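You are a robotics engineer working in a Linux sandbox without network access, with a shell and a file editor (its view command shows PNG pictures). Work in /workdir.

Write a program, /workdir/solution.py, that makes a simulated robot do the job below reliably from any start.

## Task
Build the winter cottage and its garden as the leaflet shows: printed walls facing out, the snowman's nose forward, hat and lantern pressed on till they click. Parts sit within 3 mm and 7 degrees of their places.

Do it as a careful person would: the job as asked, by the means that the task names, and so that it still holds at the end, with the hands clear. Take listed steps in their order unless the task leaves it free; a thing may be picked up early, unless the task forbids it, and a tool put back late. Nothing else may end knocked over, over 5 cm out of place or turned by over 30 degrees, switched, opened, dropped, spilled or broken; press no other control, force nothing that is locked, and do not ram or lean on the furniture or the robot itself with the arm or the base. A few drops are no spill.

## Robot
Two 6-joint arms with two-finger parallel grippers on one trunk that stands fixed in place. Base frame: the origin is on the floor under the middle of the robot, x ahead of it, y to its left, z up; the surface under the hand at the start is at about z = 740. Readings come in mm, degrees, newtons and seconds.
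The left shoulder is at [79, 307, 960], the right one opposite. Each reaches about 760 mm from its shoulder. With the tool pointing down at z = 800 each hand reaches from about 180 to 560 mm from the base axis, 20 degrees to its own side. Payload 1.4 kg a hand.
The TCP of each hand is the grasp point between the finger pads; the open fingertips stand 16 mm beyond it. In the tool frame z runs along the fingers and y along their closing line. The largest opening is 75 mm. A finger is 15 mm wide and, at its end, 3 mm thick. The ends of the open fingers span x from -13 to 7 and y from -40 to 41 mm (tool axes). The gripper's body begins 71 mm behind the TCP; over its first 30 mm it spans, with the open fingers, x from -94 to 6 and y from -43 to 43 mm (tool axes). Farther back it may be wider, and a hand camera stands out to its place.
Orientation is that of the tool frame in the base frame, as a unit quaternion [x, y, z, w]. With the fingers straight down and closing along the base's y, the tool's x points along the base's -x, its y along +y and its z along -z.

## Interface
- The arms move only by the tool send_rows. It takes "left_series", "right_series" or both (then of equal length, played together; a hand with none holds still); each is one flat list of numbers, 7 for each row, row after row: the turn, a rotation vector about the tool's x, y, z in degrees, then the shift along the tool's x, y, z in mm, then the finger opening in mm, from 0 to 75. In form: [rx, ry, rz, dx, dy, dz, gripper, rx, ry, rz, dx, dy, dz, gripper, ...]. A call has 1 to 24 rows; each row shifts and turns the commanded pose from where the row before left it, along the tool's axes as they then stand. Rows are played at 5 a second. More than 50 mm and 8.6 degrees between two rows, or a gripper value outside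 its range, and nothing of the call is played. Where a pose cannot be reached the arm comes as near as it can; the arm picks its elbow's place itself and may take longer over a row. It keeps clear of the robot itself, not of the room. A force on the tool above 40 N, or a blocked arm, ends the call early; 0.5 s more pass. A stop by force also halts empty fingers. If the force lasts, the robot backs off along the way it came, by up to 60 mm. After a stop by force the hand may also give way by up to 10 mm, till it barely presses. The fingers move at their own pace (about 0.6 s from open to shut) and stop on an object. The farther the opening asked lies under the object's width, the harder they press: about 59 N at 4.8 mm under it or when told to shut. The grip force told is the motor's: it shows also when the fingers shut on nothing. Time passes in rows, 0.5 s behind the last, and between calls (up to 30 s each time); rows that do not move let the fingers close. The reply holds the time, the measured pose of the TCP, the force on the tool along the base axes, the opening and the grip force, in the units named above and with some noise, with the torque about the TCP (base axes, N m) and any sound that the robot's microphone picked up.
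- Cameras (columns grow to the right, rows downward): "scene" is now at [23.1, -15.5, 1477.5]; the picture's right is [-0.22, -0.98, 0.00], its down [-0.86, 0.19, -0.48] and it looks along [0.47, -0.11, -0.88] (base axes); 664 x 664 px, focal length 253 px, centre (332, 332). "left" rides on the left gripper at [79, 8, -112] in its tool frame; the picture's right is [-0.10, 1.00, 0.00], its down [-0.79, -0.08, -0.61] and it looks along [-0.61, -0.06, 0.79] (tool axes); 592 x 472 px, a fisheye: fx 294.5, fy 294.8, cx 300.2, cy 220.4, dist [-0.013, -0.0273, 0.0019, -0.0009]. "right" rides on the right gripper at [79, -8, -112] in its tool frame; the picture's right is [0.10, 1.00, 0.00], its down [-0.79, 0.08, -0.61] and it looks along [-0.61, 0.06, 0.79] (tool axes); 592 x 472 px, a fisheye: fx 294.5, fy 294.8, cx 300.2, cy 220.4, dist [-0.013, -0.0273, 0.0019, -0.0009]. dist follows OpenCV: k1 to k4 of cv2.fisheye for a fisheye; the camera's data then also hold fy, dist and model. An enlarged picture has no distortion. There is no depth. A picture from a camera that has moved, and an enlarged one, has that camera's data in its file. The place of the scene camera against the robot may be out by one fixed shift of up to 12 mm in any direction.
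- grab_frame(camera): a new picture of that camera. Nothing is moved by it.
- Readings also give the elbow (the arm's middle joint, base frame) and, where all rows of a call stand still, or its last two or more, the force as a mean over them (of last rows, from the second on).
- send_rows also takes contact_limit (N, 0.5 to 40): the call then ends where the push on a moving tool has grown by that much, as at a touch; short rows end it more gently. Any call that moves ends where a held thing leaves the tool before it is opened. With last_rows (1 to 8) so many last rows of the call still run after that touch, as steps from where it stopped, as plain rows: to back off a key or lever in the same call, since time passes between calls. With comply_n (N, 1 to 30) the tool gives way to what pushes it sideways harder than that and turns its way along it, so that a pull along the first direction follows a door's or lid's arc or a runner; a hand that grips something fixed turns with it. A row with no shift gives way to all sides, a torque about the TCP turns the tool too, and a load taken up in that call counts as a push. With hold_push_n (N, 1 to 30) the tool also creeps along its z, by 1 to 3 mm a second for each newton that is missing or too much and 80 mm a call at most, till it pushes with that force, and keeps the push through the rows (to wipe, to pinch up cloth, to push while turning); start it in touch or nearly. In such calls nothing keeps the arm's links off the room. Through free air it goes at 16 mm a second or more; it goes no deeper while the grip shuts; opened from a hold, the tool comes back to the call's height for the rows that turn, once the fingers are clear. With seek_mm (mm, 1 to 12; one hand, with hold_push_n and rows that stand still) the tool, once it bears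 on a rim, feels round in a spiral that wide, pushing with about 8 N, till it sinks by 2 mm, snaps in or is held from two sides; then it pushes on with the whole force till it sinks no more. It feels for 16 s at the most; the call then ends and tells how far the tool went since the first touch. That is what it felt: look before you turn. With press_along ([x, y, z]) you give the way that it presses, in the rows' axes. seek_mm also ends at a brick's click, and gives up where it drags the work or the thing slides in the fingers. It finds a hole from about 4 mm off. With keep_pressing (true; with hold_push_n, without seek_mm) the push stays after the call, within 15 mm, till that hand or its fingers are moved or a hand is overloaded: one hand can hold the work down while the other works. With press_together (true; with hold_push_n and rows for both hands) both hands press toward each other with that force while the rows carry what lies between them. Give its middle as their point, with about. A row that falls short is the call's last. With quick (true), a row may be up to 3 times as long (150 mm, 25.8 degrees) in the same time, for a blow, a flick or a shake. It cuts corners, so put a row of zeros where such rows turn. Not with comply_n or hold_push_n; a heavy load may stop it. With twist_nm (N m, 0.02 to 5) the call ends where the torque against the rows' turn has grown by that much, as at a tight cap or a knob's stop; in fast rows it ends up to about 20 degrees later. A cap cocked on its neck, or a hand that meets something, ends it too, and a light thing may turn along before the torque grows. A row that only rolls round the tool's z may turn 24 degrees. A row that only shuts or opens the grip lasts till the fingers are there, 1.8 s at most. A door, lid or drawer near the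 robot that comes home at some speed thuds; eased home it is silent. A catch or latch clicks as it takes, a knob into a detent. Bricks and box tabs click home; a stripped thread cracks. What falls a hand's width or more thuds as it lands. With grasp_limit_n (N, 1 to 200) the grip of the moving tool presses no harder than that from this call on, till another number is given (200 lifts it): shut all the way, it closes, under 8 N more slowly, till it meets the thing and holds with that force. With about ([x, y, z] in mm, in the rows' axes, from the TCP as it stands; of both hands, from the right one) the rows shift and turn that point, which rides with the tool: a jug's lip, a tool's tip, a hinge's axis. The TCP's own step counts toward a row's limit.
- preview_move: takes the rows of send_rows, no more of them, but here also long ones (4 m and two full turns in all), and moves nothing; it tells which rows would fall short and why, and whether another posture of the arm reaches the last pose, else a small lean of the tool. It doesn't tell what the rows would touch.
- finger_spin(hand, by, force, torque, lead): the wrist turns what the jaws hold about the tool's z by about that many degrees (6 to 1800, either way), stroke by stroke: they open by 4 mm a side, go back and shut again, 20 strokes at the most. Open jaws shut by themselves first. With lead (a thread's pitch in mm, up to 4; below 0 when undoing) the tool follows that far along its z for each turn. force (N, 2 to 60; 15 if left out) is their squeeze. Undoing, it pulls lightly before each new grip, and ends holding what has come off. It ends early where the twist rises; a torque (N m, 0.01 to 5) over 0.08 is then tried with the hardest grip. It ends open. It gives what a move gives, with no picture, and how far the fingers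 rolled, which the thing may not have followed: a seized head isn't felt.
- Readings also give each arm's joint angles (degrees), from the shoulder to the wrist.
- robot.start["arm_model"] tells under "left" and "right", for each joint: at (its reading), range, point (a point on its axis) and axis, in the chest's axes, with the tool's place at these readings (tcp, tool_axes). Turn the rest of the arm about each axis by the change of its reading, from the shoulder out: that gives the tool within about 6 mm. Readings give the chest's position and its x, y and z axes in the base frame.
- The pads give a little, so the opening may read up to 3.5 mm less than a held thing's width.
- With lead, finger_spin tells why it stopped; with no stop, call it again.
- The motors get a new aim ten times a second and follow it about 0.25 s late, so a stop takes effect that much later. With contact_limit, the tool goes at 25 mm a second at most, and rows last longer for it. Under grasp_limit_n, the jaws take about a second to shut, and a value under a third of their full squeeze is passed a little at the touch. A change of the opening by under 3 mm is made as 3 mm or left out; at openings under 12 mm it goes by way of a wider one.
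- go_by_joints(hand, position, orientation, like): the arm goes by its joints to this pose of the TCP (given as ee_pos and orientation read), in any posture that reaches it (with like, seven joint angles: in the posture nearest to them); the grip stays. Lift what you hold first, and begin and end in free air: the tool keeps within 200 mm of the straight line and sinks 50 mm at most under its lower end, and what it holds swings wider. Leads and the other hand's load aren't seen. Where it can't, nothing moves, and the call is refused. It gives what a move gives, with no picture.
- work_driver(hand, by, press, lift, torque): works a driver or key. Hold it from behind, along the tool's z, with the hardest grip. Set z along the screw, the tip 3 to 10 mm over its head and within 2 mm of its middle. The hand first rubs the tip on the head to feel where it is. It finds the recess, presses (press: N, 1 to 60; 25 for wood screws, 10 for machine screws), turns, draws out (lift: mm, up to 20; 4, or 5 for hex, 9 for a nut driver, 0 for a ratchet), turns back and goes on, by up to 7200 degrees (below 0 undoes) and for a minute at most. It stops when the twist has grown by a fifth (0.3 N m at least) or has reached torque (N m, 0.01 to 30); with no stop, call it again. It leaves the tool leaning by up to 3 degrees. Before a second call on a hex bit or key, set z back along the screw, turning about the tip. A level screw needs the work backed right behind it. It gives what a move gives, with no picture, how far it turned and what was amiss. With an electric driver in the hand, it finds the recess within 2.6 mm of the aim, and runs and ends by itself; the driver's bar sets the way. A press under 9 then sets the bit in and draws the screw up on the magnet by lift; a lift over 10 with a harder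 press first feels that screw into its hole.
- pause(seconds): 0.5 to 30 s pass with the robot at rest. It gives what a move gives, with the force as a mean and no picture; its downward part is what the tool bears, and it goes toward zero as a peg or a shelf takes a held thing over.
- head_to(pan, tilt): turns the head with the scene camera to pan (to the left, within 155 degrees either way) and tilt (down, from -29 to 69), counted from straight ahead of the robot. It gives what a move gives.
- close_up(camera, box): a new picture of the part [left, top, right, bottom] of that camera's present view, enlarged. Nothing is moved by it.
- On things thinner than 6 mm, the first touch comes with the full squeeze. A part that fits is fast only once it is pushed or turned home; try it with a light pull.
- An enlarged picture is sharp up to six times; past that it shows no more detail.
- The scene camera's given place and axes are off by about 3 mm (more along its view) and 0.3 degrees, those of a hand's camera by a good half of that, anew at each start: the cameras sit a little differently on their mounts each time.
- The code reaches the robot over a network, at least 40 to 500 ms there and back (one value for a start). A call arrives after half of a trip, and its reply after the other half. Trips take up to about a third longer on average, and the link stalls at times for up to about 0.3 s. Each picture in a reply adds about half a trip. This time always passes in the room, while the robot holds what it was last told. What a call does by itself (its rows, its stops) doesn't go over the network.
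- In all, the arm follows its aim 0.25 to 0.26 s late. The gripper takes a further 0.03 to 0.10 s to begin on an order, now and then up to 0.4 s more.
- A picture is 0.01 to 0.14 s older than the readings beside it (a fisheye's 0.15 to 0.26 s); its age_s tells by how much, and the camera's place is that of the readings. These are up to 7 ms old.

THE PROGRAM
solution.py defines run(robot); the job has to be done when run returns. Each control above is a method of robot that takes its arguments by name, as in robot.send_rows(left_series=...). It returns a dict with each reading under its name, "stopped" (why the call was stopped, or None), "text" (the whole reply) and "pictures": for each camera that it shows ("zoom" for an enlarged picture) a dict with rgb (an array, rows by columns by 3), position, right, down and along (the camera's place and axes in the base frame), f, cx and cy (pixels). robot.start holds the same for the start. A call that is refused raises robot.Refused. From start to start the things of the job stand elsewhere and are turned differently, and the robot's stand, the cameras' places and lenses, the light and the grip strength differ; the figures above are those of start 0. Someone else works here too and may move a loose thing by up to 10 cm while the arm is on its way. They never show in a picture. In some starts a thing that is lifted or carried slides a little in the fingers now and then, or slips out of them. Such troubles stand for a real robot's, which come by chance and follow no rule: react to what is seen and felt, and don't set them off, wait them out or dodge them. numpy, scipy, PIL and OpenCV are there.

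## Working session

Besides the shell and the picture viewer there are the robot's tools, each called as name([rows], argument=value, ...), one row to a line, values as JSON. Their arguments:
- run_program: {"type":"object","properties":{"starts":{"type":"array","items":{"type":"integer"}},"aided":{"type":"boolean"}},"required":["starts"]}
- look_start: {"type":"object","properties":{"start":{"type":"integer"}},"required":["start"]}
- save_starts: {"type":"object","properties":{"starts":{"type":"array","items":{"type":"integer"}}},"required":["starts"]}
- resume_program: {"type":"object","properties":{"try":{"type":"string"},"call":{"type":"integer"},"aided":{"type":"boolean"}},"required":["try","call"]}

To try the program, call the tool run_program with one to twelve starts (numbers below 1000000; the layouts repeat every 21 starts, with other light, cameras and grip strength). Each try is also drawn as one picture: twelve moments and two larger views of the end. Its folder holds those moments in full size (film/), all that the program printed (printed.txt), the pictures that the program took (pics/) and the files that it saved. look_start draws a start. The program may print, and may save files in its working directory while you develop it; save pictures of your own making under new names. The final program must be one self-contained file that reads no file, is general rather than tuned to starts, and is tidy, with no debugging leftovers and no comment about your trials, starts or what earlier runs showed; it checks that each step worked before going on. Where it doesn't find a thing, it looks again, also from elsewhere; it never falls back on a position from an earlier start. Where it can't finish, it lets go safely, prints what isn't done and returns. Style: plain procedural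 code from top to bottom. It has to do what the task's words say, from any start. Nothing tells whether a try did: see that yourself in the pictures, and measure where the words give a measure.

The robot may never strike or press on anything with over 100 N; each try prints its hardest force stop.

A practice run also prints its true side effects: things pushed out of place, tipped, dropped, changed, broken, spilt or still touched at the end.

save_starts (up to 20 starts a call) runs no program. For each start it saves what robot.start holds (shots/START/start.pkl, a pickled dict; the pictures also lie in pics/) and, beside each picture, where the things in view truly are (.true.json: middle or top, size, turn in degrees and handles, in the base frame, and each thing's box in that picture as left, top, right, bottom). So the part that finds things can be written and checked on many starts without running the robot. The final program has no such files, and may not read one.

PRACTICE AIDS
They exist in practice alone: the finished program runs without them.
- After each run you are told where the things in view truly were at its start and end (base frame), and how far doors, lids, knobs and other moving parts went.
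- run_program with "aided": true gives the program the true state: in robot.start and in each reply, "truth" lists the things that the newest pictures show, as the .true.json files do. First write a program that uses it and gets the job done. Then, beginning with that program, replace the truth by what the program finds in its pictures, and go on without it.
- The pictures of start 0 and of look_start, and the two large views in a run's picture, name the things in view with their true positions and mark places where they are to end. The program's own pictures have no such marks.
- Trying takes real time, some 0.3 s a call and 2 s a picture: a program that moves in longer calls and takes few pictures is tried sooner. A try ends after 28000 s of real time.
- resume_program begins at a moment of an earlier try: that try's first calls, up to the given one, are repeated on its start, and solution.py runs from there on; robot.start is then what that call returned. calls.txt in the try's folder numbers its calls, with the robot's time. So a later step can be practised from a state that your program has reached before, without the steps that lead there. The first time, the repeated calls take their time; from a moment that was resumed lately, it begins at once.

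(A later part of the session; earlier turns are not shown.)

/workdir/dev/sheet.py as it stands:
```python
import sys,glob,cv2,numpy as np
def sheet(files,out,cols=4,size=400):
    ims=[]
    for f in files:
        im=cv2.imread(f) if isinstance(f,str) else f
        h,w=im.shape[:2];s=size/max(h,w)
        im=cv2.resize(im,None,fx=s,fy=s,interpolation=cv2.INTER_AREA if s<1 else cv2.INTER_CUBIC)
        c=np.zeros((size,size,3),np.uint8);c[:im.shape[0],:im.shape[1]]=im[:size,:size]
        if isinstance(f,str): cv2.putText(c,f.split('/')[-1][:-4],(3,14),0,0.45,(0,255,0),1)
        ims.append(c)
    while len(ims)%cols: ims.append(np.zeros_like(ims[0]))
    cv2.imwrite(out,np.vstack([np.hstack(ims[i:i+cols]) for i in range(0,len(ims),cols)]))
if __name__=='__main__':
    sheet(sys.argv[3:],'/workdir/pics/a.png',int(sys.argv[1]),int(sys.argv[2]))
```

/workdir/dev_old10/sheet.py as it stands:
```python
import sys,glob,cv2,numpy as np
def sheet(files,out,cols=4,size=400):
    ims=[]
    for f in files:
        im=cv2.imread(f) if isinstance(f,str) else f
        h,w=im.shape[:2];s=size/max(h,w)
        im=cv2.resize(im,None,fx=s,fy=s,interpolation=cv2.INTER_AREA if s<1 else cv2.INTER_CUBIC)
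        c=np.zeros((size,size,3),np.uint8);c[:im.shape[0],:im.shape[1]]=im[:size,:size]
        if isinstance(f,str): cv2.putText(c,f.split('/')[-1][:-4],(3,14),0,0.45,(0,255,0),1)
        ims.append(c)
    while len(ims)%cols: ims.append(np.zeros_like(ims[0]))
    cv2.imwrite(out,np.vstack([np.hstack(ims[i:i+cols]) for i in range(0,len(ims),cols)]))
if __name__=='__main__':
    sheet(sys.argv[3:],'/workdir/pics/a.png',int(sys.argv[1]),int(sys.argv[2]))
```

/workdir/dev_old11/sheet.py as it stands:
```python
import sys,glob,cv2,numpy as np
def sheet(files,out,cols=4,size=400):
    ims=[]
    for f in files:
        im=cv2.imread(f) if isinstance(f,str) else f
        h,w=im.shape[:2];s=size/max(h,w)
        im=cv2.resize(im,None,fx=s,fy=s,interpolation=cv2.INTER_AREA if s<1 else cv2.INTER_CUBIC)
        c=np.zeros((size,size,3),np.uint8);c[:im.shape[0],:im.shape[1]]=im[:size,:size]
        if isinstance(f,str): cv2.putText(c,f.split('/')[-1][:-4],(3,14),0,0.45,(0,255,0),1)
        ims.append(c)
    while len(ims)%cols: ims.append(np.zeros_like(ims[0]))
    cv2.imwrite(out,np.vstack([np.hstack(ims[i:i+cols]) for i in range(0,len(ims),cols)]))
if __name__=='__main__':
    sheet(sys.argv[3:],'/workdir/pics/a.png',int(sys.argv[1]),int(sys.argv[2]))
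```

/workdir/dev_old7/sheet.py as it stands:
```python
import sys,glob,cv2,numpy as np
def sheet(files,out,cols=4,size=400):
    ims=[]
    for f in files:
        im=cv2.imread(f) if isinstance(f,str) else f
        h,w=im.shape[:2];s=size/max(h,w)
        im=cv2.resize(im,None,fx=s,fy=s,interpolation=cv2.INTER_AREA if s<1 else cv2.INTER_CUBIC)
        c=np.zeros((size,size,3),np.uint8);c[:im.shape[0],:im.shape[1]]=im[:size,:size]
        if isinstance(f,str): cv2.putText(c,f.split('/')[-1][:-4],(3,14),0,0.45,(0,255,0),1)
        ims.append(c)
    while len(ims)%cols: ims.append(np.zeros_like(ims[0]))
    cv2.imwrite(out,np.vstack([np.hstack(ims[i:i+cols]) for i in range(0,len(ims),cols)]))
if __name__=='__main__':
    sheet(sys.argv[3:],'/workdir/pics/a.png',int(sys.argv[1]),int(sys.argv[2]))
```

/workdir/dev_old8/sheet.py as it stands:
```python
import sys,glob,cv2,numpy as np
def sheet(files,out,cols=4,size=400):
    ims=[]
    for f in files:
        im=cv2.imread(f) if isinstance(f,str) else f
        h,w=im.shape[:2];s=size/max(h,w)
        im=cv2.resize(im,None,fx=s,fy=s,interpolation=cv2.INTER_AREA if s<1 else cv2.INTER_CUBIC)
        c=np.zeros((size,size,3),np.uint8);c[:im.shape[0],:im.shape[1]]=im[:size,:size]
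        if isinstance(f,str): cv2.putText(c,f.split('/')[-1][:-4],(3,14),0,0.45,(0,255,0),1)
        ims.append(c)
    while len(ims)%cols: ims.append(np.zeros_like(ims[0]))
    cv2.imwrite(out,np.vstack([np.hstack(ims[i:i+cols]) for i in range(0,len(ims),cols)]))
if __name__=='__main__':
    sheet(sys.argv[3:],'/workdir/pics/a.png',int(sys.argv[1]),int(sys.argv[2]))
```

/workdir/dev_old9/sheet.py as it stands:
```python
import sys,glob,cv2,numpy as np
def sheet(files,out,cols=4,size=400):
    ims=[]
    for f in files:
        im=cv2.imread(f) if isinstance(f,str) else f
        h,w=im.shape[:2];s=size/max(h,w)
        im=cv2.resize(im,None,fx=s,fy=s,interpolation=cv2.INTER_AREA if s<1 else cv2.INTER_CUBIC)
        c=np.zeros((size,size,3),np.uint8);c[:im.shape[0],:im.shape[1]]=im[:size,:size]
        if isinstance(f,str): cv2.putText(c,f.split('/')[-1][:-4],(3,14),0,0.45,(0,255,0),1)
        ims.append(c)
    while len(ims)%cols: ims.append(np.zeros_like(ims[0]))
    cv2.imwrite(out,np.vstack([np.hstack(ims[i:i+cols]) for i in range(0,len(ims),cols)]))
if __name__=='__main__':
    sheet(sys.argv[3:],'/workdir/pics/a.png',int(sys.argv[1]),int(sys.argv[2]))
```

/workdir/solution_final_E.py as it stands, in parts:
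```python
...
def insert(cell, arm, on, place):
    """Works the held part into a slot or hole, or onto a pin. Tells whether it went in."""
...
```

View /workdir/runs/040_start137/film.png

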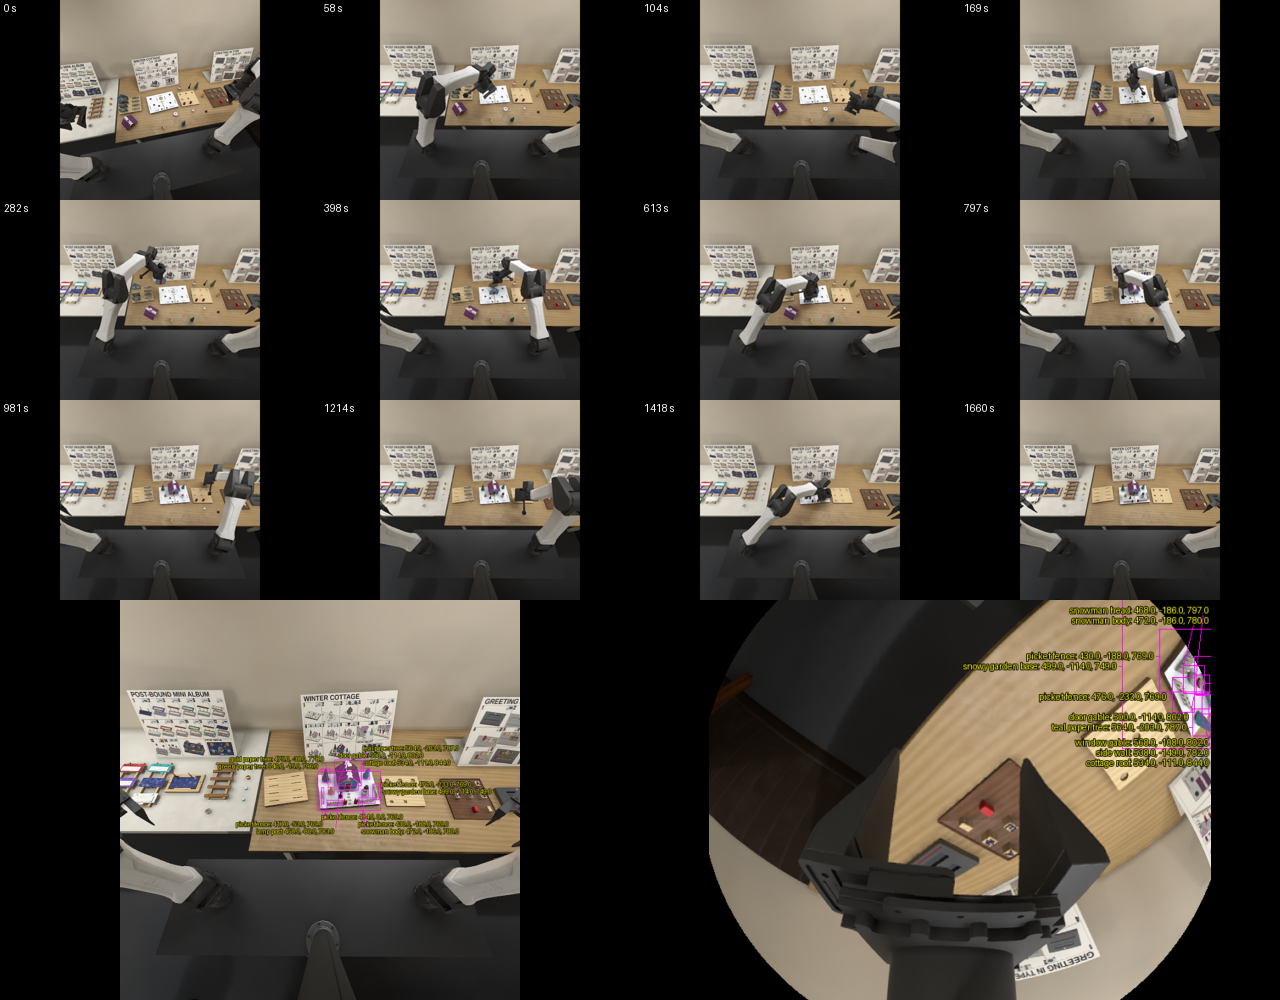

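```bash
cd /workdir; python3 - <<'E'
import glob,cv2,numpy as np,os,sys
sys.path.insert(0,'dev')
from sheet import sheet
ds=sorted(glob.glob('runs/040_start*'))
for k in range(2):
    ims=[]
    for d in ds[6*k:6*k+6]:
        fs=sorted(glob.glob(d+'/pics/*_zoom.png'),key=lambda p:int(os.path.basename(p).split('_')[0]))
        for f in fs[-6:]:
            im=cv2.imread(f); im=cv2.resize(im,(260,260),interpolation=cv2.INTER_AREA)
            cv2.putText(im,d[-3:]+' '+os.path.basename(f)[:-9],(3,14),0,0.5,(0,255,0),1)
            ims.append(im)
    sheet(ims,f'pics/end040_{k}.png',6,260)
E
```

```text
(no output)
```

View /workdir/pics/end040_0.png

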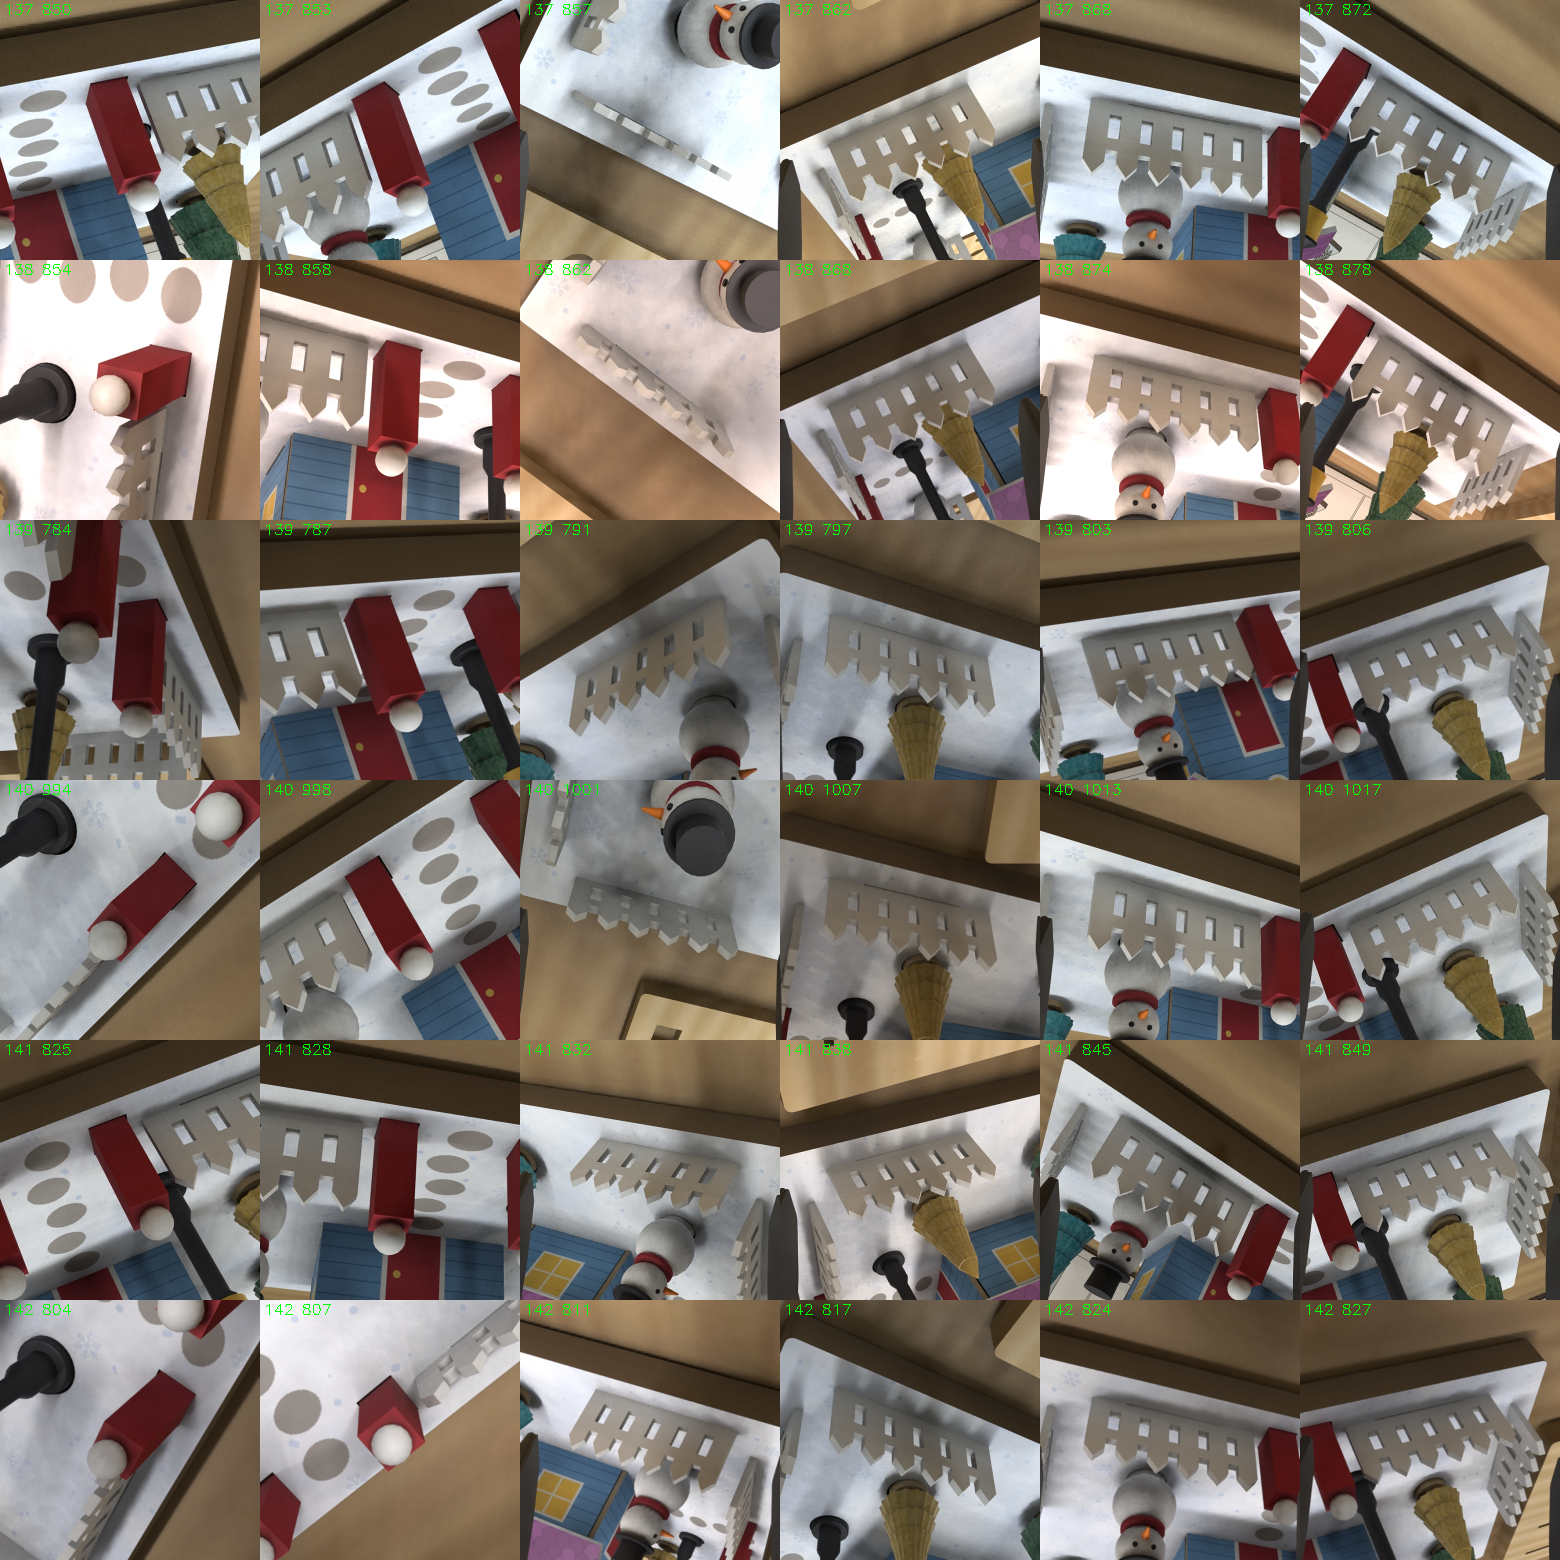

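View /workdir/pics/end040_1.png

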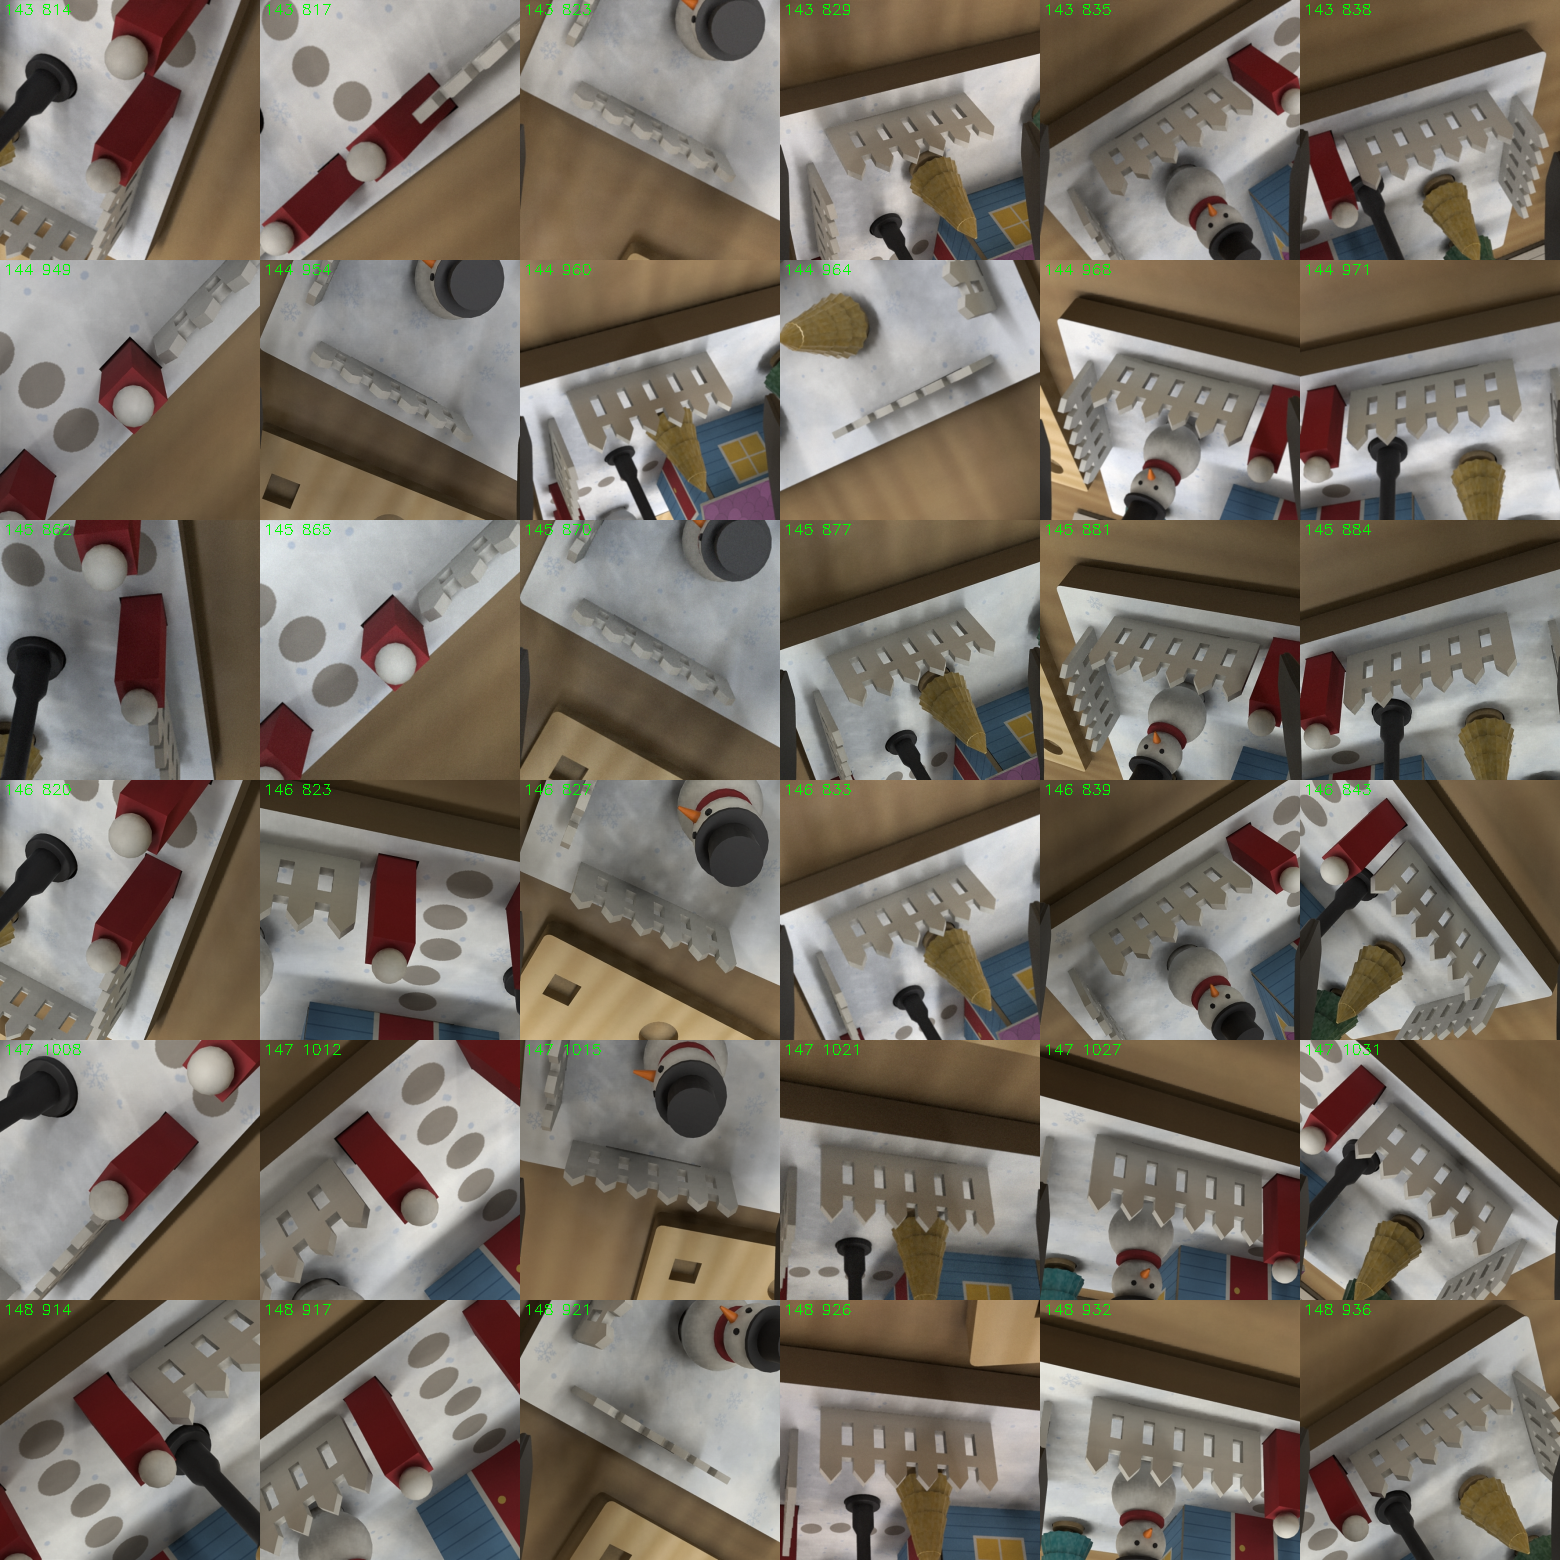

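```bash
cd /workdir; python3 - <<'E'
import glob,cv2,numpy as np,os,sys
sys.path.insert(0,'dev')
from sheet import sheet
ds=sorted(glob.glob('runs/040_start*'))
ims=[]
for d in ds:
    fs=sorted(glob.glob(d+'/pics/*_zoom.png'),key=lambda p:int(os.path.basename(p).split('_')[0]))
    for f in fs[-10:-6]:
        im=cv2.imread(f); im=cv2.resize(im,(220,220),interpolation=cv2.INTER_AREA)
        cv2.putText(im,d[-3:]+' '+os.path.basename(f)[:-9],(3,14),0,0.5,(0,255,0),1)
        ims.append(im)
sheet(ims,'pics/end040_2.png',8,220)
E
```

```text
(no output)
```

View /workdir/pics/end040_2.png

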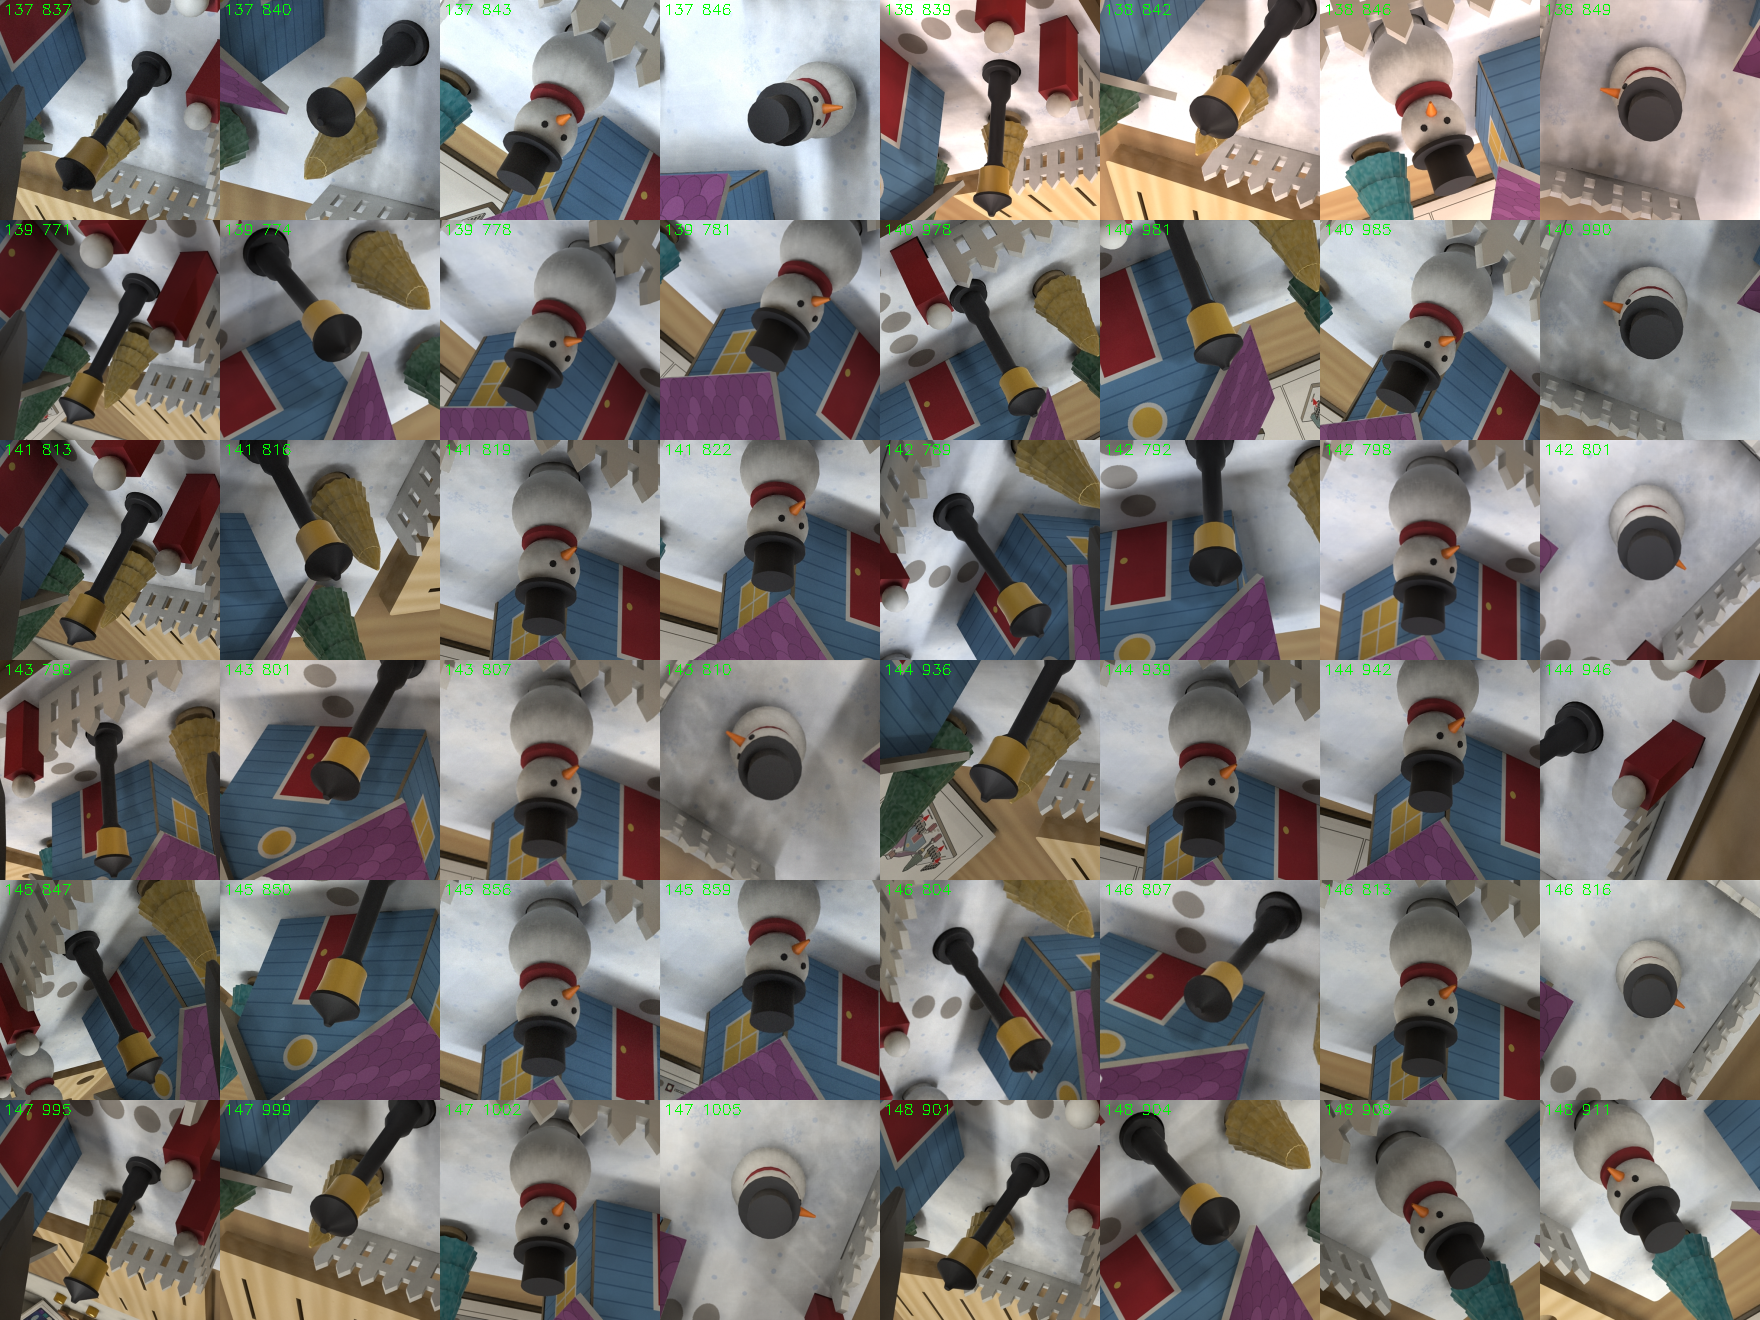

